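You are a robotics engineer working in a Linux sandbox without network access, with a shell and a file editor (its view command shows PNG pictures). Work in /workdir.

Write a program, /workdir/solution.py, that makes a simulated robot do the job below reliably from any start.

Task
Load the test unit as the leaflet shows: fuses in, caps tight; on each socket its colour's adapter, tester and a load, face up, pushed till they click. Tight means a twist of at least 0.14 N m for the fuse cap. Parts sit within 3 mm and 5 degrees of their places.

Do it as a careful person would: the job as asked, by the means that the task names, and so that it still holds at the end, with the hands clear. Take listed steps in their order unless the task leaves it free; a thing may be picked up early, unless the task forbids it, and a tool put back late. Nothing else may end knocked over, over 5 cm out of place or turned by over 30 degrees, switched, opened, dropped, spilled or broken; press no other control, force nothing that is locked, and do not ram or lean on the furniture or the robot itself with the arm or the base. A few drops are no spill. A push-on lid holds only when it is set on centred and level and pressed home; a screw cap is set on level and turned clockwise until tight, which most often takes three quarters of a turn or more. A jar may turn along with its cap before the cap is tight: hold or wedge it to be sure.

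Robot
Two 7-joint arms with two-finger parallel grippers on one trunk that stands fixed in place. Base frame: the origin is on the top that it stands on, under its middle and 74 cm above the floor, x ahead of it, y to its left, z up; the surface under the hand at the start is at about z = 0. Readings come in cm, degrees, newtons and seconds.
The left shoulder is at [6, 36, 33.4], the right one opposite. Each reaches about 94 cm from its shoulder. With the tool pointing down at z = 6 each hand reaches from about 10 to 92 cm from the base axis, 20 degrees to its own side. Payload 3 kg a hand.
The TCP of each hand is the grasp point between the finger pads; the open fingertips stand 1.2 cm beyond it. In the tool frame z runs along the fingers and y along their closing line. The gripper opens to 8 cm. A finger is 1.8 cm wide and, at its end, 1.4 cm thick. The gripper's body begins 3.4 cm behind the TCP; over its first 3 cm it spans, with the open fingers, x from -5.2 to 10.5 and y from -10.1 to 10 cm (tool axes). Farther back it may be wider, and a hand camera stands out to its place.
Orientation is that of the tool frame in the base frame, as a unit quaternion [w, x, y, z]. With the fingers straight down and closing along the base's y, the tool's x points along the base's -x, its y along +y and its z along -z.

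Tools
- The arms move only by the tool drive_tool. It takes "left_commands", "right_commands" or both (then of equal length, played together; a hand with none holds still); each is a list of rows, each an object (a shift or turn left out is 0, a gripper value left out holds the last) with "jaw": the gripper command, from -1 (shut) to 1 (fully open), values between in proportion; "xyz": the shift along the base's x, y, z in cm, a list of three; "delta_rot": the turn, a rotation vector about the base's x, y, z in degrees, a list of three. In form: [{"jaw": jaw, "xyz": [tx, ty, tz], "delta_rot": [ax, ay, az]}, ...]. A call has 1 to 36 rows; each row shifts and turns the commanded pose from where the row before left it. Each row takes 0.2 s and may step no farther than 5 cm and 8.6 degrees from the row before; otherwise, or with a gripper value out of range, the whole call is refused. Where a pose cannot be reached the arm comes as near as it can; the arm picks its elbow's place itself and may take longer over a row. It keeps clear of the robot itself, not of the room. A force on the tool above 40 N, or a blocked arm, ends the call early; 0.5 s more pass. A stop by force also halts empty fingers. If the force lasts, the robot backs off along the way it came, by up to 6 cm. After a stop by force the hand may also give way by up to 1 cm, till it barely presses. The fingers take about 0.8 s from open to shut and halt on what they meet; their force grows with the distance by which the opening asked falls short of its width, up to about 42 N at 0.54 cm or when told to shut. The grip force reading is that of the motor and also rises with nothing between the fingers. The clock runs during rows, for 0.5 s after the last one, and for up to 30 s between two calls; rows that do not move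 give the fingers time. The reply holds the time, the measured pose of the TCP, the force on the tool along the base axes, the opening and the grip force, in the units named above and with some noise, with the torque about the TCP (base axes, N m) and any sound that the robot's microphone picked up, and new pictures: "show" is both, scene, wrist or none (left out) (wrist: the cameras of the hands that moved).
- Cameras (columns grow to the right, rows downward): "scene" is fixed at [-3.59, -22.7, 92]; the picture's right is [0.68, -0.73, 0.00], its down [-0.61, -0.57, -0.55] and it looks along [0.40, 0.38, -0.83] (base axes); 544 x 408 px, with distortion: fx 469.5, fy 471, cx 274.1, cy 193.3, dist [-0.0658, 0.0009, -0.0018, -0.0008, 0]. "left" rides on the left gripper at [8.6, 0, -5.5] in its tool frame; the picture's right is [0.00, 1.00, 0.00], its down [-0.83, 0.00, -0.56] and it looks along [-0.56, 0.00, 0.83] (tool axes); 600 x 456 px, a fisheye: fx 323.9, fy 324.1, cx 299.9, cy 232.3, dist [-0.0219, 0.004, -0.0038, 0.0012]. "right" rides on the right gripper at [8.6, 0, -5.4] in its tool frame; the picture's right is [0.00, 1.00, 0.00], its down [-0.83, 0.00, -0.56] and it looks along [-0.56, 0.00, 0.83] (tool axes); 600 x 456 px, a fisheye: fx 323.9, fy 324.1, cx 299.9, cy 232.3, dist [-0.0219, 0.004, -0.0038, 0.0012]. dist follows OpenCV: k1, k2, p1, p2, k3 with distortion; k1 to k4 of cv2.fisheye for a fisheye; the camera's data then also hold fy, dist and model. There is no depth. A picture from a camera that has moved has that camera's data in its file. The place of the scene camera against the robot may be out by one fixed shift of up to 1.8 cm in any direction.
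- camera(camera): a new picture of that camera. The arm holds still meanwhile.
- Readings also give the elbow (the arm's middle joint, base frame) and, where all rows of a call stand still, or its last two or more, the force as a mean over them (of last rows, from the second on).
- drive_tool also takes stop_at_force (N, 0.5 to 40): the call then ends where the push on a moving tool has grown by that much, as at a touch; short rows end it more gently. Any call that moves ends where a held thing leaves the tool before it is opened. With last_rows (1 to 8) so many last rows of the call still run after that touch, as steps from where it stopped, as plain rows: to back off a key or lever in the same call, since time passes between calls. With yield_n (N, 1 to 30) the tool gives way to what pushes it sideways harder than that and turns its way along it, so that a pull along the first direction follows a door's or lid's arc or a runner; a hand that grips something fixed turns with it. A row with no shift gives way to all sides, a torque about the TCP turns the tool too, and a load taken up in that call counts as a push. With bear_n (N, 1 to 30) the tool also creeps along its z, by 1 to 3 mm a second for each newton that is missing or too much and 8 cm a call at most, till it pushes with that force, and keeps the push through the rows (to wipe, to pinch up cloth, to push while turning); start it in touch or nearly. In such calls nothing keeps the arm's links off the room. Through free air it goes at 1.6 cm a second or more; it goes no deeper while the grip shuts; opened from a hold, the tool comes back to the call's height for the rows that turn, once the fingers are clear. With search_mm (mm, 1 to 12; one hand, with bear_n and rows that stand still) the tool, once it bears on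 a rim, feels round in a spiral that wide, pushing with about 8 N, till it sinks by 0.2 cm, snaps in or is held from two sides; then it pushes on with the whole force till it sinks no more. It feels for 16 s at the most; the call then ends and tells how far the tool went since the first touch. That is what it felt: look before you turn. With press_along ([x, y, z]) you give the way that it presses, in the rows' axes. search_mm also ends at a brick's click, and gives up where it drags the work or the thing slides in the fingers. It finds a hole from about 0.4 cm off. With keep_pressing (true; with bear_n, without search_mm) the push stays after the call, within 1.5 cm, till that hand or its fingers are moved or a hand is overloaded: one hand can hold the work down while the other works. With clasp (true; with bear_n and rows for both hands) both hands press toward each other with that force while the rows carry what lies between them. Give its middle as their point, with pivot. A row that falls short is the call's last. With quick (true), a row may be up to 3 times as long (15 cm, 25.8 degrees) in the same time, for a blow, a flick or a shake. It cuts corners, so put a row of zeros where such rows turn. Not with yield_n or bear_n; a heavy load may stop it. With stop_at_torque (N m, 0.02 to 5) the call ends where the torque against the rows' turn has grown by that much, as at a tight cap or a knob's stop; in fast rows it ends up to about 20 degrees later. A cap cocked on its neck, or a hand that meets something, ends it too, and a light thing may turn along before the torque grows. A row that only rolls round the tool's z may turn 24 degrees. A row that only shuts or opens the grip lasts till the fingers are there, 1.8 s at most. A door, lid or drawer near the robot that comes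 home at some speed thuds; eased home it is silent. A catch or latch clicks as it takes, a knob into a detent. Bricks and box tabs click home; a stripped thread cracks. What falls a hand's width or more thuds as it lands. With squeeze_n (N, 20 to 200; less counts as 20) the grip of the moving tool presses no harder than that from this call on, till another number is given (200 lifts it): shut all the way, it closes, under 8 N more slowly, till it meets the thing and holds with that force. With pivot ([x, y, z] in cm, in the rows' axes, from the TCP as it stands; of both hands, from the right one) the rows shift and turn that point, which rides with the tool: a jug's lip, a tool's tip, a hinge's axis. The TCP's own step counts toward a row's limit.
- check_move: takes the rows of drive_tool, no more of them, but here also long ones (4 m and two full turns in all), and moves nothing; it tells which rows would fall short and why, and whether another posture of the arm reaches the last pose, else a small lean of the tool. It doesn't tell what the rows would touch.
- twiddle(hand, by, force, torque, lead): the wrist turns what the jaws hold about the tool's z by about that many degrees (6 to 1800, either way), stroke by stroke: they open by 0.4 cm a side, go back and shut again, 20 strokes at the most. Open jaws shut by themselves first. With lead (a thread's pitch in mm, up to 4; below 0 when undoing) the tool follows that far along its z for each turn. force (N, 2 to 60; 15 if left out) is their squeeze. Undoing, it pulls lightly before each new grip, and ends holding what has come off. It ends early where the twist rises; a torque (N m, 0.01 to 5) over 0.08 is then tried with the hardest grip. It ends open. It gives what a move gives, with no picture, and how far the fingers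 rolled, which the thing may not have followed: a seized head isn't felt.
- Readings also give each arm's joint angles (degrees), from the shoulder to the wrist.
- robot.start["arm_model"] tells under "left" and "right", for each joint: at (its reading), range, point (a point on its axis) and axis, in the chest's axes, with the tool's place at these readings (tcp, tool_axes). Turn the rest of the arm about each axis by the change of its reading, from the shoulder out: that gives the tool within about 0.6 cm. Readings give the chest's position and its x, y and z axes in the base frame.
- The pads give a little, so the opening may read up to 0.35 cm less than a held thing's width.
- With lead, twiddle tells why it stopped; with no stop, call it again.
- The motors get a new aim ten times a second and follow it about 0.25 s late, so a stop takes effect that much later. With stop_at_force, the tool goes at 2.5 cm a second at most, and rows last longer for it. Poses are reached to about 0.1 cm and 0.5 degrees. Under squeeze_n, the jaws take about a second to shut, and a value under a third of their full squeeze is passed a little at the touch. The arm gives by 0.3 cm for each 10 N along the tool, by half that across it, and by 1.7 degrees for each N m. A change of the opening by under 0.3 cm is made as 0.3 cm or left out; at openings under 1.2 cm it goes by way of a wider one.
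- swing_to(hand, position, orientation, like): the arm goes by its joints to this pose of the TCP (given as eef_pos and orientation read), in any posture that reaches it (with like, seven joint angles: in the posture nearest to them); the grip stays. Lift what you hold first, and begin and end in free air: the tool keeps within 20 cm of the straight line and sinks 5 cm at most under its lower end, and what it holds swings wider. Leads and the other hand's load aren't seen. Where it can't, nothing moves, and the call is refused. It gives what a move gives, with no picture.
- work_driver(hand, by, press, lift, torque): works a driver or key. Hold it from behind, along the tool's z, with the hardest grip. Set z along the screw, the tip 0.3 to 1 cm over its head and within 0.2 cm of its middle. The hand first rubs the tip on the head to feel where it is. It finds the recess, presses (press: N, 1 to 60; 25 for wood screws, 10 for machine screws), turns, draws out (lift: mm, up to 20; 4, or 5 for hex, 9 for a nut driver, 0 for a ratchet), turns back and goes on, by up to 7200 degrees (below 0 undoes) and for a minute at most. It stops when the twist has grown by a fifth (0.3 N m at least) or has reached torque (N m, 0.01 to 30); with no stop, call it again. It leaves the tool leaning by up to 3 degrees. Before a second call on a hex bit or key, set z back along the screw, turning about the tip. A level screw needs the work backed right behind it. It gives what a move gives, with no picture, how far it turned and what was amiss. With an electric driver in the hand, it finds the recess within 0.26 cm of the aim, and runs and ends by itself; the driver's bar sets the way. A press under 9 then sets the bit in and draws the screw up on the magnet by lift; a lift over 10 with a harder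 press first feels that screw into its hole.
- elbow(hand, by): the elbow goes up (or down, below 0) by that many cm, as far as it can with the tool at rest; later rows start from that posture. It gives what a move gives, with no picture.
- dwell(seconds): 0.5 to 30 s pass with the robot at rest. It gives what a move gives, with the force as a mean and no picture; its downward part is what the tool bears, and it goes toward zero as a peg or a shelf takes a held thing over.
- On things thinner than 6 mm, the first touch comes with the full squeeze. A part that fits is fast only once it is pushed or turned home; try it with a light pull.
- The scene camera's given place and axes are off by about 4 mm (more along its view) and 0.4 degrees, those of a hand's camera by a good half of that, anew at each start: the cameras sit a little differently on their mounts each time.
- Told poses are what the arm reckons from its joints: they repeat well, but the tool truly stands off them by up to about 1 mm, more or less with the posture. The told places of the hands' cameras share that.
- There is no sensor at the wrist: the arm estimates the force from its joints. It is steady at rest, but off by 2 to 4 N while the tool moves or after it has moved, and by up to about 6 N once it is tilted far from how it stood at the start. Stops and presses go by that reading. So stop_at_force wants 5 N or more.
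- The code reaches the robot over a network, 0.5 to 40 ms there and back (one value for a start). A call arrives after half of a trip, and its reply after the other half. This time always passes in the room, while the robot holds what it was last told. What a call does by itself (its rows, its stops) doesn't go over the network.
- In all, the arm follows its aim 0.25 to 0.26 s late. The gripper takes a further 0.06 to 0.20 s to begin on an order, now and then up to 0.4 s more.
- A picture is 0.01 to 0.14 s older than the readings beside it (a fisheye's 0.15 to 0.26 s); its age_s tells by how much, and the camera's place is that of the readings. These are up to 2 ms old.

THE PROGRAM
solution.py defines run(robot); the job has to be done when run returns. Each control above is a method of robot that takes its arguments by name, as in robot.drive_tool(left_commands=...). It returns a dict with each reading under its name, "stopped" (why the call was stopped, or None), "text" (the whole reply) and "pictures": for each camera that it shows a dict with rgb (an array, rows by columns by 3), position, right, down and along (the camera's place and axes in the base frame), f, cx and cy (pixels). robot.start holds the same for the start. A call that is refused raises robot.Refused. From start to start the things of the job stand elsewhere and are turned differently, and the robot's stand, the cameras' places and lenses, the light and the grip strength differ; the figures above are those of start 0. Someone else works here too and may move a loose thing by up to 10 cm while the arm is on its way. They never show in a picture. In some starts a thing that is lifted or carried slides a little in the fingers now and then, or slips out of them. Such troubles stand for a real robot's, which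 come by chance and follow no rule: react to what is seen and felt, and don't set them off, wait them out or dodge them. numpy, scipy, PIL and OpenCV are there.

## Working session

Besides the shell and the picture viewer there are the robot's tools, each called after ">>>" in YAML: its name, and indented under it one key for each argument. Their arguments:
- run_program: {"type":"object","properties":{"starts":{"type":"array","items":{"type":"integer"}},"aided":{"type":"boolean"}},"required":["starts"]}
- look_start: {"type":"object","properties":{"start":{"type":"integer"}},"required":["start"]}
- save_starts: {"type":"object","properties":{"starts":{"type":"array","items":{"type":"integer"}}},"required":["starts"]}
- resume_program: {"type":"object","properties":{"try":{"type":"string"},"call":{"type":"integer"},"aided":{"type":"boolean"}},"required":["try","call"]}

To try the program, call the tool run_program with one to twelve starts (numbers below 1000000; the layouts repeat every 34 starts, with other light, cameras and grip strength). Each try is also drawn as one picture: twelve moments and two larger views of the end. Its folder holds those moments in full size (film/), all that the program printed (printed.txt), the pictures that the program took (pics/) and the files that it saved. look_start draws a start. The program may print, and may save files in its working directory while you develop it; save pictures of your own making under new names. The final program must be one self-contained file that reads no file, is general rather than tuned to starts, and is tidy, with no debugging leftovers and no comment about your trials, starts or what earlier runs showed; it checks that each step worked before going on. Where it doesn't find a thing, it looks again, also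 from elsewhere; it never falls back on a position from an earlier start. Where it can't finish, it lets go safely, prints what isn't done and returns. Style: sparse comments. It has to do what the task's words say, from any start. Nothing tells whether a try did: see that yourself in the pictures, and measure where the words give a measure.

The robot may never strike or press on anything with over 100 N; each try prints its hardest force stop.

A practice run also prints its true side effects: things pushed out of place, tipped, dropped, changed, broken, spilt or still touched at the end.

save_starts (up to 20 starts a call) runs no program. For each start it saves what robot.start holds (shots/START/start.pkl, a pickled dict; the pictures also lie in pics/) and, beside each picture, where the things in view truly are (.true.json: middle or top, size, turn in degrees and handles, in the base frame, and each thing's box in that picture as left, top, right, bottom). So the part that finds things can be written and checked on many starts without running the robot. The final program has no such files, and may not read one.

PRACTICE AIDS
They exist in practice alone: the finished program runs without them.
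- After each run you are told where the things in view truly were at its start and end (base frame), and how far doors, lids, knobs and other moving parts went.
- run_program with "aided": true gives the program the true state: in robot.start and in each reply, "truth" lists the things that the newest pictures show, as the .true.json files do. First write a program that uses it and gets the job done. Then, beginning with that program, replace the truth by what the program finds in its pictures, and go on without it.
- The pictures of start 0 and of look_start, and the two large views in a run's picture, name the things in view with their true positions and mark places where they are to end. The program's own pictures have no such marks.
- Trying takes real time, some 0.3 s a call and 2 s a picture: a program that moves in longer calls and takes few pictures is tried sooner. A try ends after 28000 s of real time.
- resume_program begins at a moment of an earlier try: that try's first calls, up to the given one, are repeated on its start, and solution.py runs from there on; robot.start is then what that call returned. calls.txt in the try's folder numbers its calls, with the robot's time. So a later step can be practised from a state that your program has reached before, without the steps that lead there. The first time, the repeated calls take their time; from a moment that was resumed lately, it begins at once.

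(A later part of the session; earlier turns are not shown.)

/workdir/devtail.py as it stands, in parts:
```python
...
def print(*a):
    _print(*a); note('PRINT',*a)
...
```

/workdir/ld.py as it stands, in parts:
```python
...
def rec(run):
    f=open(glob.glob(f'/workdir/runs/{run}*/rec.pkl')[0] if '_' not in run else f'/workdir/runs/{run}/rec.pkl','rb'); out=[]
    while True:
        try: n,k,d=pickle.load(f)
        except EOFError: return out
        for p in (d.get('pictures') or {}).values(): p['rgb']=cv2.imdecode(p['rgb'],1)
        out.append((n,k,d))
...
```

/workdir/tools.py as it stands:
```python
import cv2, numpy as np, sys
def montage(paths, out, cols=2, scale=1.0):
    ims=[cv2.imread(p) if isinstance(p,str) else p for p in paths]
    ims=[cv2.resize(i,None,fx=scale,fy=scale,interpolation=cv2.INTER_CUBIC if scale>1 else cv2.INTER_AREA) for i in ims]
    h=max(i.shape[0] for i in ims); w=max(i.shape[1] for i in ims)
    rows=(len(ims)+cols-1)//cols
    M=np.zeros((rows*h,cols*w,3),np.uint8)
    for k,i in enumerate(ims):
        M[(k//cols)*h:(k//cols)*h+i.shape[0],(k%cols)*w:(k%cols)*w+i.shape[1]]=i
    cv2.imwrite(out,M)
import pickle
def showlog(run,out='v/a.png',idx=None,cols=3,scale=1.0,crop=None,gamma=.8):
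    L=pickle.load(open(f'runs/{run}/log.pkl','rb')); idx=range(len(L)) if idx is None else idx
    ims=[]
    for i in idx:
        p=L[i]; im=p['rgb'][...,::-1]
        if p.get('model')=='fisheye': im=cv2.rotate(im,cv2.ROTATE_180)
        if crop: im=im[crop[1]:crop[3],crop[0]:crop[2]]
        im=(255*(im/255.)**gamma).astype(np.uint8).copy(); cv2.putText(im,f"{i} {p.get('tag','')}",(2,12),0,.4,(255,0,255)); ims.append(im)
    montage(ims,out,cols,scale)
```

```bash
cd /workdir; cat runs/028_start0/log.txt | cut -c1-200; echo ======; cat runs/028_start11/log.txt | cut -c1-200
```

```text
0 0 unit 0.76 [44.8 20.4 0]
20 27 cal [45 20.08 0] -0.10 0.77
20 27 stock 20 {}
21 27 pick fuse [-5.21 -16.23] 1.00 [0 0 3.4 0 0 0] 2.50 True
24 47 low 0.89 [-0.04 -0.13 0.02] 0.12
27 52 shut 0.96 -0.02 3.39
30 55 sight 0.98 [-0.05 -0.03 -0.03] 0.05
30 55 hand 0.65 [0.08 -0.08 -3.12]
33 59 push fuse [-0.02 0.04 2.52] [-1.4 0.7 1] None
37 62 sight 1.00 [-0.08 -0.03 -0] 0.05
37 62 hand 0.54 [0.1 0.14 1.69]
40 66 push fuse [0.08 0.04 2.36] [-0.4 0.8 1.4] None
44 68 sight 1.00 [-0.05 -0.02 0] 0.08
44 68 hand 0.51 [0.02 0.07 1.93]
47 74 push fuse [0.02 0 0.52] [-0.4 -0.8 0.4] None
52 78 sight 1.00 [-0.04 -0.05 0] 0.06
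52 78 seen 0.87 [-0 0 -0.07]
53 78 pick fuse [-31.1 -20.99] 0.94 [0 0 3.4 30 0 0] 2.50 True
56 84 low 0.78 [0.04 -0.16 0.02] 0.01
59 89 shut 0.94 0.06 3.36
62 93 sight 1.00 [-0.07 -0.06 0.07] 0.15
62 93 hand 0.74 [0.07 -0.05 -0.91]
65 97 push fuse [-0.01 0.02 2.21] [-0.8 -1.3 1.2] None
69 99 sight 1.00 [-0.06 -0.02 0.05] 0.10
69 99 hand 0.36 [0.16 0.17 3]
72 104 push fuse [0.04 0.04 2.26] [-0.9 -0.9 1.4] None
76 106 sight 1.00 [-0.03 -0.02 0.02] 0.06
76 106 hand 0.64 [0.01 0.06 3.32]
79 110 push fuse [0.04 0.1 2.16] [-0.7 -0.5 1.9] None
83 112 sight 0.99 [-0.06 -0.03 0.01] 0.06
83 112 hand 0.67 [0.05 0 1.13]
86 117 push fuse [0.06 0.01 2.18] [0 0.1 1.4] None
90 119 sight 0.99 [-0.04 -0.03 0.04] 0.05
90 119 hand 0.74 [0.05 -0.01 0.3]
93 125 push fuse [0.07 0.12 0.93] [-2.2 0.3 1.1] None
98 128 sight 1.00 [-0.05 -0.05 0.06] 0.06
98 128 seen 0.62 [-0 0 -0.03]
99 128 pick fuse [-8.76 1.06] 0.84 [0 0 3.4 0 0 0] 2.50 True
102 133 low 0.81 [-0.07 -0.08 0.02] 0.00
105 138 shut 0.96 0.07 3.39
108 140 sight 0.98 [-0.05 0.02 0.08] 0.09
108 140 hand 0.76 [0.04 0.02 0.84]
111 144 push fuse [0.04 -0.02 2.3] [-0.9 -1.5 0.2] None
115 147 sight 0.99 [-0.04 -0.03 0.04] 0.04
115 147 hand 0.61 [0.09 0.1 2.4]
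118 151 push fuse [0.04 0 2.29] [-0.3 -0.6 0.7] None
122 153 sight 1.00 [-0.05 -0.04 0.02] 0.05
122 153 hand 0.66 [0.12 0.04 0.95]
125 159 push fuse [0.06 -0.01 0.63] [-0.3 -2.9 1.8] None
130 162 sight 0.99 [-0.02 -0.03 -0] 0.10
130 162 seen 0.85 [-0 -0.01 -0.03]
131 162 pick fuse [-1.4 13.03] 2.91 [-0.5 0 3.4 0 0 0] 2.50 True
134 167 low 0.83 [-0.06 -0.08 0.01] 0.00
137 171 shut 0.94 -0.47 3.32
140 176 sight 0.99 [-0.04 -0.02 0.06] 0.07
140 176 hand 0.56 [0.24 0.22 -1.38]
143 180 push fuse [0.08 0.11 2.23] [-2 0.1 0.3] None
147 183 sight 0.99 [-0.05 -0.03 0.07] 0.07
147 183 hand 0.55 [0.05 0.01 0.07]
150 187 push fuse [0.05 0.14 2.22] [0 1 1.3] None
154 190 sight 0.99 [-0 -0.09 0.09] 0.12
154 190 hand 0.58 [-0 0.02 0.48]
157 194 push fuse [0.08 -0.01 2.2] [-1.4 -0.3 1.1] None
161 197 sight 0.99 [-0.06 -0.02 0.07] 0.09
161 197 hand 0.49 [0.02 0.08 1.38]
164 201 push fuse [0.06 0.03 2.21] [-0.4 0.8 0.9] None
168 203 sight 1.00 [-0.03 -0.03 0.05] 0.09
168 203 hand 0.62 [0.01 0.05 1.03]
171 208 push fuse [0.09 -0.01 2.2] [0.5 -0.2 0.5] None
173 209 PRINT blue channel, fuse: the fuse does not go in
175 211 hand 0.62 [0.04 -0.03 -1.41]
175 211 put fuse [-23 -10.5] -0.10
180 216 pick fuse [-23 -10.5] 0.76 [0 0 3.4 0 0 0] 2.50 True
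183 221 low 0.64 [0.13 0.03 0.02] 0.02
186 225 shut 0.96 0.15 3.39
189 228 sight 0.99 [-0.06 -0.02 0.08] 0.14
189 228 hand 0.57 [0 0.15 4.16]
192 233 push fuse [0.13 -0.01 2.23] [-0.8 -0.3 0.5] None
196 235 sight 0.98 [-0.04 -0.03 0.05] 0.07
196 235 hand 0.67 [-0.06 0.06 4.4]
199 241 push fuse [0.09 -0.07 1.32] [-0.5 -0.1 0.4] None
203 243 sight 0.99 [-0.05 -0.01 0.06] 0.02
203 243 hand 0.66 [0.03 -0.01 -0.62]
206 248 push fuse [0.07 -0 2.05] [-0.8 -1.6 1.8] None
210 250 sight 1.00 [-0.03 -0.03 0.07] 0.02
210 250 hand 0.70 [-0.01 -0.1 -2.06]
213 254 push fuse [0.07 -0.1 2.06] [-0.8 -2.4 -0.2] None
217 257 sight 1.00 [-0.05 -0.04 0.07] 0.07
217 257 hand 0.63 [-0.02 -0 0.03]
220 262 push fuse [0.11 0.07 1.32] [-0.7 -0.5 0.7] None
222 264 PRINT blue channel, fuse: the fuse does not go in
224 266 hand 0.63 [0.06 0.05 2.69]
224 266 put fuse [-24.5 -9] -0.10
229 271 pick fuse [-24.5 -9] 0.98 [0 0 3.4 0 8 0] 2.50 True
232 276 low 0.73 [-0.12 0.07 -0] 0.04
235 281 shut 0.96 0.07 3.42
238 284 sight 1.00 [-0.03 -0.03 0.06] 0.05
238 284 hand 0.61 [-0 -0.05 -0.78]
241 288 push fuse [0.07 -0.02 2.16] [-1 0 -0.5] None
245 291 sight 1.00 [-0.05 -0.04 0.05] 0.07
245 291 hand 0.78 [0.07 -0.03 -0.77]
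248 295 push fuse [0.12 -0.04 2.4] [-1.3 -0.3 1.2] None
252 297 sight 1.00 [-0.05 -0.05 0.07] -0.00
252 297 hand 0.70 [0.01 -0.01 0.09]
255 302 push fuse [0.11 -0.02 0.5] [-1 0.3 0.5] None
260 306 sight 1.00 [-0.02 -0.04 0.06] 0.12
260 306 seen 0.76 [-0 -0.01 -0.13]
261 306 pick cap [-8.88 8.63] 0.81 [0 0 2.4 0 0 0] 4.30 True
264 312 low 0.71 [-0.01 -0.08 -0.03] 0.03
267 316 shut 2.66 0.11 2.41
270 319 sight 0.99 [-0.06 -0.04 -0.03] 0.08
270 319 hand 0.70 [0.02 -0.12 0.63]
273 324 push cap [0.09 -0.04 0.31] [-1.1 -1 1.4] None
277 327 sight 0.98 [-0.05 -0.04 -0.03] 0.07
277 327 hand 0.65 [0.02 -0.01 0.11]
280 332 push cap [0.11 -0 0.78] [-0.8 -1.2 1.9] None
284 334 sight 0.95 [-0.05 -0.02 -0.03] 0.11
284 334 hand 0.68 [0.01 -0 0.12]
287 340 push cap [0.08 -0.1 0.07] [-0.7 -0.3 1.6] None
355 439 screw 75:-0.10 52!0.20 76:0.13 76:-0.06 76:0.03 76:-0.06 76:0.14 76:0.10 76:0.09 76:0.07 76:0.10 76:-0.01 76:0.12 76:0.07 37!0.05 10!-0.03
358 441 sight 0.90 [-0.04 -0.04 -0.02] 0.11
358 441 seen 0.70 [-0.01 -0.01 -0.06]
359 441 pick cap [-6.12 38.01] 1.03 [0 0 2.4 -30 0 0] 4.30 True
362 447 low 0.73 [-0.18 -0.02 -0.08] 0.47
365 451 shut 2.69 -0.00 2.38
368 455 sight 0.92 [-0.06 0.01 -0] 0.06
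368 455 hand 0.67 [-0.04 -0.01 0.32]
371 460 push cap [0.02 -0.04 0.34] [0.7 -1.4 1.7] None
375 463 sight 0.91 [-0.06 -0.01 0] 0.05
375 463 hand 0.64 [-0.01 0.01 0.17]
378 468 push cap [-0.03 -0.03 0.62] [-0.4 0.5 0] None
382 471 sight 0.92 [-0.05 -0.01 0.05] 0.14
382 471 hand 0.64 [0.02 -0.04 0.14]
385 476 push cap [0.08 -0.09 0.06] [1.7 -2.3 0.3] None
453 579 screw 75:-0.01 75:0.11 50!0.08 75:0.10 76:-0.01 75:0.16 76:-0.07 75:0.03 76:0.14 76:0.13 76:0.08 76:0.05 51!0.07 76:0.12 67!0.02 5!0.08
456 580 sight 0.86 [-0.04 -0.03 0.09] 0.07
456 580 seen 0.80 [-0.01 -0.01 -0.03]
457 580 pick cap [-1.89 0.61] 2.40 [0 0 2.4 0 -15 0] 4.30 True
460 586 low 0.47 [-0.02 -0.09 -0.02] 0.52
463 590 shut 2.69 0.01 2.41
466 592 sight 0.87 [-0.08 0.01 0.01] 0.10
466 592 hand 0.60 [0.2 -0.16 1.02]
469 598 push cap [-0.07 -0.02 0.38] [-0.8 -0.1 1.2] None
473 601 sight 0.88 [-0.1 -0.02 0.05] 0.07
473 601 hand 0.64 [0.01 0 -0.99]
476 606 push cap [-0.04 -0 0.79] [0 0.3 1.9] None
480 609 sight 0.87 [-0.06 -0 -0.01] -0.00
480 609 hand 0.67 [-0.04 0.34 -1.69]
483 614 push cap [-0.02 -0.08 0.14] [-0.2 -0.7 1.6] None
555 720 screw 75:0.03 75:0.15 75!0.19 75:0.10 75:0.08 75:0.05 75:-0.05 75:0.13 75:-0.01 75:0.18 76:0.04 76:0.10 75:0.08 75:0.03 75:0.27 8!0.12 4!-0.16
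558 722 sight 0.81 [-0.09 0.01 -0.01] 0.08
558 722 seen 0.76 [-0 -0.01 -0.02]
559 722 pick cap [-26.9 0.76] 6.97 [0 0 2.4 0 35 0] 4.30 False
562 728 low 0.68 [0.06 -0.13 -0.01] -0.12
565 732 shut 2.69 -0.02 2.34
568 735 hand 0.57 [0.09 0.08 1.35]
568 735 put cap [-9.5 3] -0.10
573 741 pick cap [-9.5 3] 0.78 [0 0 2.4 0 0 0] 4.30 True
576 746 low 0.86 [0.06 -0.02 -0.01] -0.01
579 750 shut 2.66 0.02 2.40
582 754 sight 0.88 [-0.03 -0.02 0.06] 0.13
582 754 hand 0.63 [0.07 -0.08 0.17]
585 759 push cap [0.03 -0.01 0.26] [-0.2 -0.8 3.2] None
653 853 screw 75:0.06 75:-0.09 75:0.11 75:-0.04 75:0.01 75:-0.02 75:0.03 75:0.20 75:0.08 75:0.13 75:0.08 75:0.06 75:0.00 75:0.16 23!0.07 4!-0.20
656 855 sight 0.79 [-0.03 -0.04 0.09] 0.14
656 855 seen 0.71 [-0 -0.02 -0.1]
657 855 pick red adapter [-7.95 19.62] 2.07 [-3.3 0 0.5 0 0 0] 5.90 True
660 862 low 0.83 [-0.08 -0.08 0.12] -0.70
663 866 shut 4.37 -3.37 0.47
666 869 sight 0.67 [-0.06 -0.04 0.01] 0.02
666 869 hand 0.74 [0.01 0.02 -0.29]
669 875 push red adapter [-1.69 0.02 0.05] [-0.3 -0.3 0.4] None
673 880 sight 0.68 [-0.07 -0.06 0.04] -0.04
673 880 hand 0.81 [-0 -0.06 0.02]
676 887 push red adapter [-0.18 -0.03 -0.08] [-0.4 -0.9 -2] snap
681 890 sight 0.77 [-0.06 -0.05 0.05] -0.01
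681 890 seen 0.96 [-0.14 -0 0.03]
682 890 pick load [-5.64 -7.98] 1.98 [-2.4 0 0.59 0 -15 0] 4.30 True
685 897 low 0.93 [-0.12 -0.09 -0.02] 0.35
688 901 shut 2.74 -2.35 0.65
690 906 PRINT end t=905.9 cpu=31 calls=690
======
0 0 unit 0.75 [46 -20.4 0]
20 26 cal [45.17 -19.98 0] -0.13 0.62
20 26 stock 20 {}
21 26 pick fuse [-4.96 9.38] 0.97 [0 0 3.4 0 0 0] 2.50 True
24 46 low 0.92 [-0.15 0.03 -0] 0.07
27 50 shut 0.97 -0.05 3.42
30 53 sight 1.00 [-0.06 0.05 0.04] 0.05
30 53 hand 0.64 [0.1 -0.04 -1.93]
33 57 push fuse [-0.03 -0.04 2.4] [-1.1 -1.6 3.3] None
37 59 sight 1.00 [-0.05 0.08 0] 0.05
37 59 hand 0.44 [0.03 -0.13 -2.4]
40 63 push fuse [0.01 -0.03 2.59] [-0.8 0 2.4] None
44 66 sight 1.00 [-0.07 0.01 -0.06] 0.08
44 66 hand 0.72 [0.07 0.09 -0.26]
47 70 push fuse [-0.03 -0.07 2.51] [0 0.7 2.7] None
51 72 sight 1.00 [-0.08 0.02 -0.02] 0.05
51 72 hand 0.53 [0.03 -0.02 -0.85]
54 76 push fuse [-0.02 -0 2.52] [-1.1 -1.5 2.7] None
58 78 sight 1.00 [-0.07 0.09 -0.06] 0.07
58 78 hand 0.52 [0 -0.02 -0.07]
61 82 push fuse [-0.04 -0.01 2.56] [0.1 -1.2 2.8] None
63 83 PRINT red channel, fuse: the fuse does not go in
65 86 hand 0.35 [-0.14 0.07 3.39]
65 86 put fuse [-29 21] -30.13
70 92 pick fuse [-29 21] 0.76 [0 0 3.4 0 0 0] 2.50 True
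73 96 low 0.91 [0.35 0.05 -0] -0.03
76 101 shut 0.97 0.02 3.38
79 105 sight 1.00 [-0.09 0.05 -0.04] -0.01
79 105 hand 0.62 [0.08 -0.04 -2.22]
82 108 push fuse [-0.09 -0.1 2.47] [1.5 -0.8 2.1] None
86 111 sight 1.00 [-0.11 0.07 -0.07] 0.06
86 111 hand 0.72 [0.03 -0 -0.42]
89 115 push fuse [-0.01 -0.02 2.53] [-0.7 0.7 1.2] None
93 117 sight 1.00 [-0.08 0.05 -0.06] 0.09
93 117 hand 0.64 [0.05 -0.02 -1.46]
96 121 push fuse [-0 -0.11 2.51] [-2.1 -1.4 1.5] None
100 124 sight 1.00 [-0.11 0.05 -0.1] 0.12
100 124 hand 0.70 [0.02 -0.01 -0.8]
103 128 push fuse [-0.04 -0.09 2.58] [0.5 0.7 4.5] None
107 130 sight 1.00 [-0.1 0.06 -0.05] 0.11
107 130 hand 0.71 [-0.01 0.01 0.32]
110 134 push fuse [-0.06 -0.03 2.5] [0.7 -0.1 3.1] None
112 135 PRINT yellow channel, fuse: the fuse does not go in
114 138 hand 0.36 [-0.15 0.02 2.17]
114 138 put fuse [-29 21] -30.13
119 143 pick fuse [-29 21] 0.76 [0 0 3.4 0 0 0] 2.50 True
122 148 low 0.86 [0.09 -0.05 -0] -0.07
125 153 shut 0.94 0.01 3.38
128 157 sight 0.99 [-0.03 0.15 -0.03] 0.13
128 157 hand 0.72 [0.07 -0.1 -2.98]
131 161 push fuse [-0.03 0 2.5] [-1 -1.5 3] None
135 164 sight 1.00 [-0.09 0.06 -0.06] 0.00
135 164 hand 0.72 [0.11 -0.08 -3.5]
138 168 push fuse [-0.01 -0.05 2.61] [0.2 -0.4 2.9] None
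142 170 sight 1.00 [-0.08 0.07 -0.01] 0.03
142 170 hand 0.50 [0.12 -0.2 -4.04]
145 174 push fuse [-0.05 0.01 2.73] [-0.2 -2.7 3.9] None
149 177 sight 1.00 [-0.08 0.03 -0.08] 0.07
149 177 hand 0.49 [0.17 0.05 -2.29]
152 181 push fuse [-0.05 -0.01 2.77] [0 -1.4 3.5] None
156 184 sight 1.00 [-0.08 -0.03 0] 0.03
156 184 hand 0.55 [0 0.07 -0.08]
159 189 push fuse [-0.04 -0.06 2.59] [-1 -2.9 2.3] None
161 190 PRINT green channel, fuse: the fuse does not go in
163 193 hand 0.46 [-0.21 -0.08 3.05]
163 193 put fuse [-29 21] 29.87
168 198 pick fuse [-1.86 6.23] 1.28 [0 0 3.4 0 0 0] 2.50 True
171 205 low 0.94 [-0.21 -0.01 -0.01] -0.00
174 209 shut 0.97 -0.05 3.37
177 212 sight 1.00 [-0.06 0.08 -0.07] 0.11
177 212 hand 0.54 [0.09 -0.05 -2.84]
180 216 push fuse [-0.02 -0.04 2.48] [1.7 -0.4 3.3] None
184 218 sight 1.00 [-0.07 0.05 -0.06] 0.08
184 218 hand 0.48 [0.06 -0.04 -1.84]
187 222 push fuse [-0.12 -0.03 2.51] [0.1 0.1 2.7] None
191 224 sight 1.00 [-0.04 0.05 -0.03] 0.07
191 224 hand 0.78 [0.04 -0 -1.5]
194 228 push fuse [-0.04 -0.09 2.45] [0 0 2.3] None
198 231 sight 1.00 [-0.08 0.02 -0.05] -0.03
198 231 hand 0.65 [0.05 -0.03 -1.22]
201 235 push fuse [-0.12 -0.07 2.52] [-0.9 -2.1 2.1] None
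205 238 sight 1.00 [-0.07 0.02 -0.05] 0.01
205 238 hand 0.75 [-0.02 0 0.07]
208 241 push fuse [-0.07 -0.05 2.53] [-0.3 -0.7 4.3] None
210 243 PRINT blue channel, fuse: the fuse does not go in
212 245 hand 0.81 [-0.16 0.09 5.23]
212 245 put fuse [2.5 21] -0.13
217 251 pick fuse [-6.27 -7.21] 0.82 [0 0 3.4 0 0 0] 2.50 True
220 257 low 0.89 [-0.17 0.04 -0.02] 0.01
223 261 shut 0.94 -0.08 3.40
226 264 sight 1.00 [-0.13 0.01 -0.08] 0.11
226 264 hand 0.62 [0.14 -0.09 -3.82]
229 268 push fuse [-0.13 0.01 2.49] [0.7 0 3.1] None
233 270 sight 1.00 [-0.12 0.02 -0.1] 0.04
233 270 hand 0.74 [0.09 -0.01 -2.43]
236 274 push fuse [-0.09 -0 2.54] [-0.7 -1.9 2.6] None
240 276 sight 1.00 [-0.12 0.03 -0.12] 0.11
240 276 hand 0.60 [0.08 -0.05 -1.52]
243 280 push fuse [-0.09 -0.01 2.56] [-0.4 -0.7 2.3] None
247 283 sight 1.00 [-0.09 0.01 -0.13] 0.05
247 283 hand 0.70 [0.01 0.02 -0.92]
250 287 push fuse [-0.13 -0.02 2.59] [0.6 -1.1 2.7] None
254 289 sight 1.00 [-0.1 0.03 -0.09] 0.02
254 289 hand 0.56 [0.04 -0.06 -0.69]
257 293 push fuse [-0.11 0.04 2.63] [-1.5 0 4.1] None
259 295 PRINT red channel, fuse: the fuse does not go in
260 297 PRINT end t=296.7 cpu=23 calls=260
```

```bash
cd /workdir; cat e1.py | head -120; echo ------; cat e2.py | head -120; echo -----; cat e3.py | head -120; grep -n "search_mm" *.py | head
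```

```text
SURVEY = [(-5, -30, 32, 30, 20), (-22, -28, 32, 15, 24), (-22, -9, 32, 0, 24), (-5, -14, 27, 65, 12), (-5, -6, 32, 0, 20),
          (-5, 14, 27, -65, 12), (-22, 9, 32, 0, 24), (-22, 28, 32, -15, 24), (-5, 30, 32, -30, 20)]
def eye(unit,x,y,z,yaw,pitch):
    yaw+=unit.yaw
    return np.r_[unit((x,y,z))-Frame.tool((0,0,0,yaw,pitch))(CAMERA_IN_TOOL),yaw,pitch]
def run(robot):
    robot=Recorder(robot)
    sc,unit=find_unit([View(p) for p in robot.start['pictures'].values()])
    arms=sorted((Arm(robot,s) for s in ('left','right')),key=lambda a:np.linalg.norm(a.shoulder-unit.origin[:2]))
    arm,idle=arms
    print(sc,unit.origin,arm.side)
    out=np.sign(idle.shoulder[1])
    for a in (idle,arm):
        r,b,z,roll,p=a.polar(a.pose)
        way=[np.r_[a.shoulder+min(r,42)*turn('z',b)[:2,0],35,0,0]]
        if a is idle: way+=a.arc(way[0],np.r_[a.shoulder+36*turn('z',35*out)[:2,0],38,0,0])
        a.move(*way); print(a.side,a.read('eef_pos'),a.read('joint angles'),a.reply['time'])
    for v in SURVEY:
        p=eye(unit,*v)
        print(v,p,arm.reaches(p),arm.move(*arm.arc(arm.pose,p),rest=1),arm.read('eef_pos'),arm.read('joint angles'),arm.reply['time'])
        arm.look()
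    arm.look()
    s=np.sign(arm.shoulder[1])
    arm.move(*arm.arc(arm.pose,np.r_[arm.shoulder+(34,0),16,0,0])); print(arm.read('joint angles'))
    first=True
    for az in (0,-35*s,65*s):
      for r in (10.5,12,14,17,21):
        for pitch in (25,35,45,55):
          for roll in (0,):
            g=np.r_[arm.shoulder+r*turn('z',az)[:2,0],3,az+roll,pitch]
            if not arm.reaches(g): continue
            for mode in ('up','axis'):
                h=g+[0,0,9,0,0] if mode=='up' else np.r_[Frame.tool(g)((0,0,-10)),g[3:]]
                c=arm.can_follow(arm.arc(arm.pose,h)+[g])
                if first: print(c); first=False
                print(az,r,pitch,mode,'rw %.1f'%arm.polar(g)[0],c and c['text'][:230].replace('\n',' / '))
------
SURVEY = [(-5, -30, 32, 30, 20), (-22, -28, 32, 15, 24), (-22, -9, 32, 0, 24), (-5, -14, 27, 65, 12), (-5, -6, 32, 0, 20),
          (-5, 14, 27, -65, 12), (-22, 9, 32, 0, 24), (-22, 28, 32, -15, 24), (-5, 30, 32, -30, 20)]
def eye(unit,x,y,z,yaw,pitch):
    yaw+=unit.yaw
    return np.r_[unit((x,y,z))-Frame.tool((0,0,0,yaw,pitch))(CAMERA_IN_TOOL),yaw,pitch]
def run(robot):
    robot=Recorder(robot)
    sc,unit=find_unit([View(p) for p in robot.start['pictures'].values()])
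    arms=sorted((Arm(robot,s) for s in ('left','right')),key=lambda a:np.linalg.norm(a.shoulder-unit.origin[:2]))
    arm,idle=arms
    out=np.sign(idle.shoulder[1])
    for a in (idle,arm):
        r,b,z,roll,p=a.polar(a.pose)
        way=[np.r_[a.shoulder+min(r,42)*turn('z',b)[:2,0],35,0,0]]
        if a is idle: way+=a.arc(way[0],np.r_[a.shoulder+36*turn('z',35*out)[:2,0],38,0,0])
        a.move(*way)
    for v in SURVEY:
        arm.move(*arm.arc(arm.pose,eye(unit,*v)),rest=1); arm.look()
    uy=round(unit.origin[1]/10)*10
    G={'cartridge fuse':(3.4,2.6,20,0),'fuse cap':(2.4,4.4,42,0),'power adapter':(2.1,5.8,200,1.6),'usb tester':(1.4,4,200,1.4),'load resistor':(1.5,4.2,200,1.0)}
    def T(i): return robot.last['truth'][i]
    def st(i): t=T(i); return '%s yaw %s tilt %s'%(t['centre'],t['yaw'],t['tilt'])
    def rel(i):
        t=T(i); return 'rel %s tilt %s w %.2f'%(arm.frame.local(t['centre']),t['tilt'],arm.read('grip_width'))
    tr=robot.last['truth']; todo=[]
    for name,(z,w,sq,back) in G.items():
        c=[]
        for i,t in enumerate(tr):
            if t['name']!=name: continue
            yaw=t['yaw']+90 if back else 0
            if arm.reaches(np.r_[t['centre'][:2],13,yaw,0]) and t['centre'][0]<40 and t['centre'][0]>15:
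                c.append((min(np.linalg.norm(np.subtract(u['centre'],t['centre'])[:2]) for u in tr if u is not t),i))
        todo+=[i for d,i in sorted(c)[::-1][:2 if name in('cartridge fuse',) else 1]]
    for i in todo:
        name=T(i)['name']; z,w,sq,back=G[name]
        for k in range(3):
            t=T(i); yaw=wrap(t['yaw']+90) if back else 0
            g=np.r_[np.array(t['centre'][:2])-turn('z',yaw)[:2,0]*back,z,yaw,0]; up=lambda g,z:np.r_[g[:2],z,g[3:]]
            if not arm.reaches(up(g,13)): break
            arm.move(up(arm.pose,max(13,arm.pose[2])),*arm.arc(up(arm.pose,max(13,arm.pose[2])),up(g,13)),opening=w,rest=1)
            if T(i)['centre']!=t['centre']: print('MOVED at 13',name,t['centre'],st(i)); continue
            arm.look()
            arm.move(up(g,6.3),rest=1)
            arm.look()
            if T(i)['centre']!=t['centre']: print('MOVED at 6',name,t['centre'],st(i)); continue
            s=arm.move(g,stop_at_force=8)
            if T(i)['centre']!=t['centre']: print('MOVED at grasp',name,t['centre'],st(i),s); continue
            break
        else: continue
        if not arm.reaches(up(g,13)): continue
        arm.send([{'jaw':-1}],squeeze_n=sq); arm.look(); line=[name,st(i),rel(i)]; r0=arm.frame.local(T(i)['centre'])
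        over=np.r_[46,uy+3.75,13,0,0]
        lost=False
        for way in (lambda:[up(g,13)],lambda:arm.arc(arm.pose,over),lambda:arm.arc(arm.pose,up(g,13)),lambda:[up(g,z+1)]):
            s=arm.move(*way(),rest=1); line.append(rel(i)); 
            if np.linalg.norm(arm.frame.local(T(i)['centre'])-r0)>.17 or s: line.append('<<SLID %s at %s'%(s,arm.frame.origin)); arm.look()
            elif len(line)==5: arm.look()
            if np.linalg.norm(arm.frame.local(T(i)['centre'])-r0)>2.5: lost=True; break
        if not lost: arm.move(g,stop_at_force=7)
        arm.send([{'jaw':w/4-1}]); arm.move(up(arm.pose,14),rest=1); line.append(st(i))
        if lost: arm.look()
        print(' | '.join(line) if any('SLID' in l for l in line) else ' | '.join([line[0],line[1],line[2],line[-1]]))
-----
SURVEY = [(-5, -30, 32, 30, 20), (-22, -28, 32, 15, 24), (-22, -9, 32, 0, 24), (-5, -14, 27, 65, 12), (-5, -6, 32, 0, 20),
          (-5, 14, 27, -65, 12), (-22, 9, 32, 0, 24), (-22, 28, 32, -15, 24), (-5, 30, 32, -30, 20)]
def eye(unit,x,y,z,yaw,pitch):
    yaw+=unit.yaw
    return np.r_[unit((x,y,z))-Frame.tool((0,0,0,yaw,pitch))(CAMERA_IN_TOOL),yaw,pitch]
def run(robot):
    robot=Recorder(robot)
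    sc,unit=find_unit([View(p) for p in robot.start['pictures'].values()])
    arms=sorted((Arm(robot,s) for s in ('left','right')),key=lambda a:np.linalg.norm(a.shoulder-unit.origin[:2]))
    arm,idle=arms
    out=np.sign(idle.shoulder[1])
    for a in (idle,arm):
        r,b,z,roll,p=a.polar(a.pose)
        way=[np.r_[a.shoulder+min(r,42)*turn('z',b)[:2,0],35,0,0]]
        if a is idle: way+=a.arc(way[0],np.r_[a.shoulder+36*turn('z',35*out)[:2,0],38,0,0])
        a.move(*way)
    for v in SURVEY:
        arm.move(*arm.arc(arm.pose,eye(unit,*v)),rest=1); arm.look()
```

```bash
cd /workdir; ls runs; cat runs/028_start0/printed.txt | tail -20; python3 - <<'E'
from ld import *
for run in ('028_start0','028_start11'):
    R=rec(run); n,k,d=R[-1]; print(run,n,{a:b for a,b in k.items() if 'commands' not in a}); print(d['text'][:900])
    for i in (32,33,34):
        n,k,d=R[i]; print(i,n,{a:(b if 'commands' not in a else len(b)) for a,b in k.items()}); print(d['text'][:700])
E
```

```text
002_start1
004_start0
005_start0
006_start0
007_start0
008_start0
009_start0
010_start0
011_start0
012_start0
013_start0
014_start0
015_start0
016_start0
017_start0
018_start0
019_start0
020_start0
021_start0
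022_start0
023_start0
024_start24
024_start8
025_start1
025_start10
025_start11
025_start12
025_start13
025_start2
025_start3
025_start4
025_start5
025_start6
025_start7
025_start9
026_start0
026_start14
026_start15
026_start16
026_start17
026_start18
026_start19
026_start20
026_start21
026_start22
027_start23
027_start25
027_start26
027_start27
027_start28
027_start29
027_start30
027_start31
027_start32
027_start33
028_start0
028_start11
           ~~~~~~~~~^^^^^^^^^^^^^^^^^
  File "solution.py", line 726, in send
    self.reply = self.robot.drive_tool(**{f"{self.side}_commands": chunk}, **options)
                 ~~~~~~~~~~~~~~~~~~~~~^^^^^^^^^^^^^^^^^^^^^^^^^^^^^^^^^^^^^^^^^^^^^^^
  File "solution.py", line 1286, in call
    if odd and name != 'check_move': print('   [%d] t=%s' % (s.n, reply.get('time')), odd)
                                     ~~~~~^^^^^^^^^^^^^^^^^^^^^^^^^^^^^^^^^^^^^^^^^^^^^^^^
  File "solution.py", line 1299, in print
    _print(*a); note('PRINT',*a)
                ~~~~^^^^^^^^^^^^
  File "solution.py", line 1296, in note
    r=REC[0]; LOG.write('%d %.0f '%(r.n,r.last.get('time',0))+' '.join(map(_f,a))+'\n'); LOG.flush()
                                                              ~~~~~~~~^^^^^^^^^^^
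  File "solution.py", line 1293, in _f
    if isinstance(a,(np.ndarray,list,tuple)): return '['+' '.join(('%.2f'%x).rstrip('0').rstrip('.') for x in np.ravel(a))+']'
                                                         ~~~~~~~~^^^^^^^^^^^^^^^^^^^^^^^^^^^^^^^^^^^^^^^^^^^^^^^^^^^^^^^^^
  File "solution.py", line 1293, in <genexpr>
    if isinstance(a,(np.ndarray,list,tuple)): return '['+' '.join(('%.2f'%x).rstrip('0').rstrip('.') for x in np.ravel(a))+']'
                                                                   ~~~~~~^~
TypeError: must be real number, not numpy.str_
028_start0 drive_tool {}
time: 905.9
left_eef_pos: [22.82, 8.46, 13.16]
left_orientation: [0.124, -0.191, 0.973, 0.024]
left_wrist_force: [1.7, 1.2, 1.1]
left_moment: [-0.05, 0.3, -0.04]
left_grip_width: 2.74
left_grasp_force: 42.0
left_joint angles: [-105.2, 12.7, 163.2, 168.4, -41.6, 27.7, 118.4]
left_elbow: [8.49, 35.91, 66.01]
left hand out of reach, approached as far as the arm can: row 7 (row 7: joint 3, 7 at its end (1 is at the shoulder); short by 2.9 cm and 8.0 degrees)
right_eef_pos: [35.47, -56.62, 37.94]
right_orientation: [0.0, -0.001, 1.0, 0.0]
right_wrist_force: [-1.0, -0.1, -1.4]
right_moment: [-0.16, -0.12, 0.01]
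right_grip_width: 7.99
right_grasp_force: 0.1
right_joint angles: [-20.1, -36.7, -12.7, 145.4, -8.0, 70.8, -27.7]
right_elbow: [-6.3, -33.39, 63.49]
left joints allow a turn about the tool's z of: [340.0, 0.0]
chest position: [-0.01, -0.01, 33.38]
chest axes: [[1.0, 0.0, 0.0], [0.0, 1.0
32 drive_tool {'left_commands': 2, 'stop_at_force': 10}
time: 58.1
left_eef_pos: [49.72, 31.33, 10.39]
left_orientation: [0.029, 0.0, 1.0, 0.001]
left_wrist_force: [-1.8, 1.5, -0.2]
left_moment: [-0.18, -0.1, 0.0]
left_grip_width: 0.96
left_grasp_force: 23.9
left_joint angles: [4.7, 8.2, 1.2, 151.0, -1.9, 17.6, 7.7]
left_elbow: [18.6, 34.8, 63.49]
right_eef_pos: [35.45, -56.69, 38.0]
right_orientation: [0.0, 0.0, 1.0, 0.0]
right_wrist_force: [0.0, -0.2, -1.9]
right_moment: [-0.12, -0.12, 0.05]
right_grip_width: 7.99
right_grasp_force: 0.0
right_joint angles: [-20.3, -36.6, -12.6, 145.3, -7.9, 70.9, -27.9]
right_elbow: [-6.19, -33.4, 63.61]
left joints allow a turn about the tool's z of: [260.0, -120.0]
chest position: [-0.01, -0.01, 33.38]
chest 
33 drive_tool {'left_commands': 12, 'stop_at_force': 7}
time: 59.4
left_eef_pos: [49.71, 31.34, 10.0]
left_orientation: [0.028, 0.0, 1.0, 0.001]
left_wrist_force: [-1.4, 0.7, 1.0]
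left_moment: [-0.19, -0.17, -0.05]
left_grip_width: 0.96
left_grasp_force: 23.9
left_joint angles: [4.7, 8.8, 1.2, 151.0, -2.0, 17.0, 7.8]
left_elbow: [18.9, 34.81, 63.39]
right_eef_pos: [35.45, -56.69, 38.0]
right_orientation: [0.0, 0.0, 1.0, 0.0]
right_wrist_force: [0.0, -0.2, -1.9]
right_moment: [-0.12, -0.12, 0.04]
right_grip_width: 7.99
right_grasp_force: 0.0
right_joint angles: [-20.3, -36.6, -12.6, 145.3, -7.9, 70.9, -27.9]
right_elbow: [-6.19, -33.4, 63.61]
left joints allow a turn about the tool's z of: [260.0, -120.0]
chest position: [-0.01, -0.01, 33.38]
ches
34 drive_tool {'left_commands': 1}
time: 60.2
left_eef_pos: [49.72, 31.31, 10.39]
left_orientation: [0.029, 0.0, 1.0, 0.001]
left_wrist_force: [-1.9, 0.9, 0.5]
left_moment: [-0.24, -0.26, -0.09]
left_grip_width: 0.96
left_grasp_force: 23.7
left_joint angles: [4.7, 8.1, 1.2, 151.0, -1.9, 17.6, 7.7]
left_elbow: [18.6, 34.82, 63.5]
right_eef_pos: [35.45, -56.69, 38.0]
right_orientation: [0.0, 0.0, 1.0, 0.0]
right_wrist_force: [0.0, -0.3, -1.9]
right_moment: [-0.11, -0.12, 0.05]
right_grip_width: 7.99
right_grasp_force: 0.0
right_joint angles: [-20.3, -36.6, -12.6, 145.3, -7.9, 70.9, -27.9]
right_elbow: [-6.19, -33.4, 63.61]
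left joints allow a turn about the tool's z of: [260.0, -120.0]
chest position: [-0.01, -0.01, 33.38]
ches
028_start11 drive_tool {}
time: 296.7
left_eef_pos: [35.39, 56.57, 37.98]
left_orientation: [0.0, 0.0, 1.0, 0.0]
left_wrist_force: [0.4, 0.8, -0.9]
left_moment: [-0.09, 0.07, 0.01]
left_grip_width: 8.0
left_grasp_force: 0.1
left_joint angles: [-9.3, -38.8, -21.6, 145.2, -14.1, 72.2, -22.0]
left_elbow: [-8.2, 36.8, 62.81]
right_eef_pos: [47.72, 10.6, 13.0]
right_orientation: [0.081, 0.002, 0.997, -0.002]
right_wrist_force: [-0.1, -0.3, 0.5]
right_moment: [0.33, -0.09, 0.17]
right_grip_width: 0.94
right_grasp_force: 18.2
right_joint angles: [163.8, -87.9, -91.0, 109.2, -97.7, 89.1, 93.4]
right_elbow: [38.6, -36.89, 34.42]
right hand out of reach, approached as far as the arm can: row 5 (row 5: joint 1 at its end (1 is at the shoulder); short by 2.5 cm and 0.0 degrees)
right joints allow a turn about the tool's z of: [20.0, -300.0]
chest position: [-0.0, 0.01, 33.4]
chest axes: [[1.0, 0.0, 0.0], [0.0, 1.0, 0.0], [0.
32 drive_tool {'right_commands': 2, 'stop_at_force': 10}
time: 55.4
left_eef_pos: [35.42, 56.6, 37.98]
left_orientation: [0.0, 0.0, 1.0, 0.0]
left_wrist_force: [-0.9, -1.3, -1.0]
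left_moment: [0.15, -0.08, 0.1]
left_grip_width: 8.0
left_grasp_force: 0.0
left_joint angles: [-9.1, -38.8, -21.8, 145.1, -14.2, 72.2, -22.0]
left_elbow: [-8.11, 36.8, 62.79]
right_eef_pos: [49.85, -8.68, 10.58]
right_orientation: [0.015, 0.001, 1.0, 0.0]
right_wrist_force: [-0.4, -1.8, 2.2]
right_moment: [0.23, 0.11, 0.02]
right_grip_width: 0.97
right_grasp_force: 18.7
right_joint angles: [21.6, 17.4, 9.7, 135.1, -8.5, 26.5, 38.4]
right_elbow: [21.5, -28.41, 61.1]
right joints allow a turn about the tool's z of: [130.0, -280.0]
chest position: [-0.0, 0.01, 33.4]
chest ax
33 drive_tool {'right_commands': 12, 'stop_at_force': 7}
time: 56.9
left_eef_pos: [35.43, 56.59, 37.98]
left_orientation: [0.0, 0.0, 1.0, 0.0]
left_wrist_force: [-0.8, -1.2, -1.1]
left_moment: [0.16, -0.05, 0.07]
left_grip_width: 8.0
left_grasp_force: 0.0
left_joint angles: [-9.1, -38.8, -21.8, 145.1, -14.2, 72.2, -22.0]
left_elbow: [-8.11, 36.8, 62.79]
right_eef_pos: [49.85, -8.73, 10.02]
right_orientation: [0.015, 0.001, 1.0, 0.0]
right_wrist_force: [-1.1, -1.6, 3.3]
right_moment: [0.2, -0.05, 0.23]
right_grip_width: 0.94
right_grasp_force: 18.6
right_joint angles: [21.8, 18.1, 9.5, 135.0, -8.8, 25.9, 38.7]
right_elbow: [21.8, -28.21, 60.9]
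right joints allow a turn about the tool's z of: [130.0, -280.0]
chest position: [-0.0, 0.01, 33.4]
chest 
34 drive_tool {'right_commands': 1}
time: 57.6
left_eef_pos: [35.43, 56.6, 37.98]
left_orientation: [0.0, 0.0, 1.0, 0.0]
left_wrist_force: [-0.7, -1.2, -0.9]
left_moment: [0.13, -0.05, 0.09]
left_grip_width: 8.0
left_grasp_force: 0.0
left_joint angles: [-9.1, -38.8, -21.8, 145.1, -14.2, 72.2, -22.0]
left_elbow: [-8.11, 36.8, 62.79]
right_eef_pos: [49.83, -8.74, 10.53]
right_orientation: [0.016, 0.001, 1.0, 0.0]
right_wrist_force: [-0.8, -1.4, 0.9]
right_moment: [0.19, -0.05, 0.13]
right_grip_width: 0.94
right_grasp_force: 18.8
right_joint angles: [21.6, 17.4, 9.7, 135.2, -8.5, 26.4, 38.5]
right_elbow: [21.49, -28.4, 61.08]
right joints allow a turn about the tool's z of: [130.0, -280.0]
chest position: [-0.0, 0.01, 33.4]
chest
```

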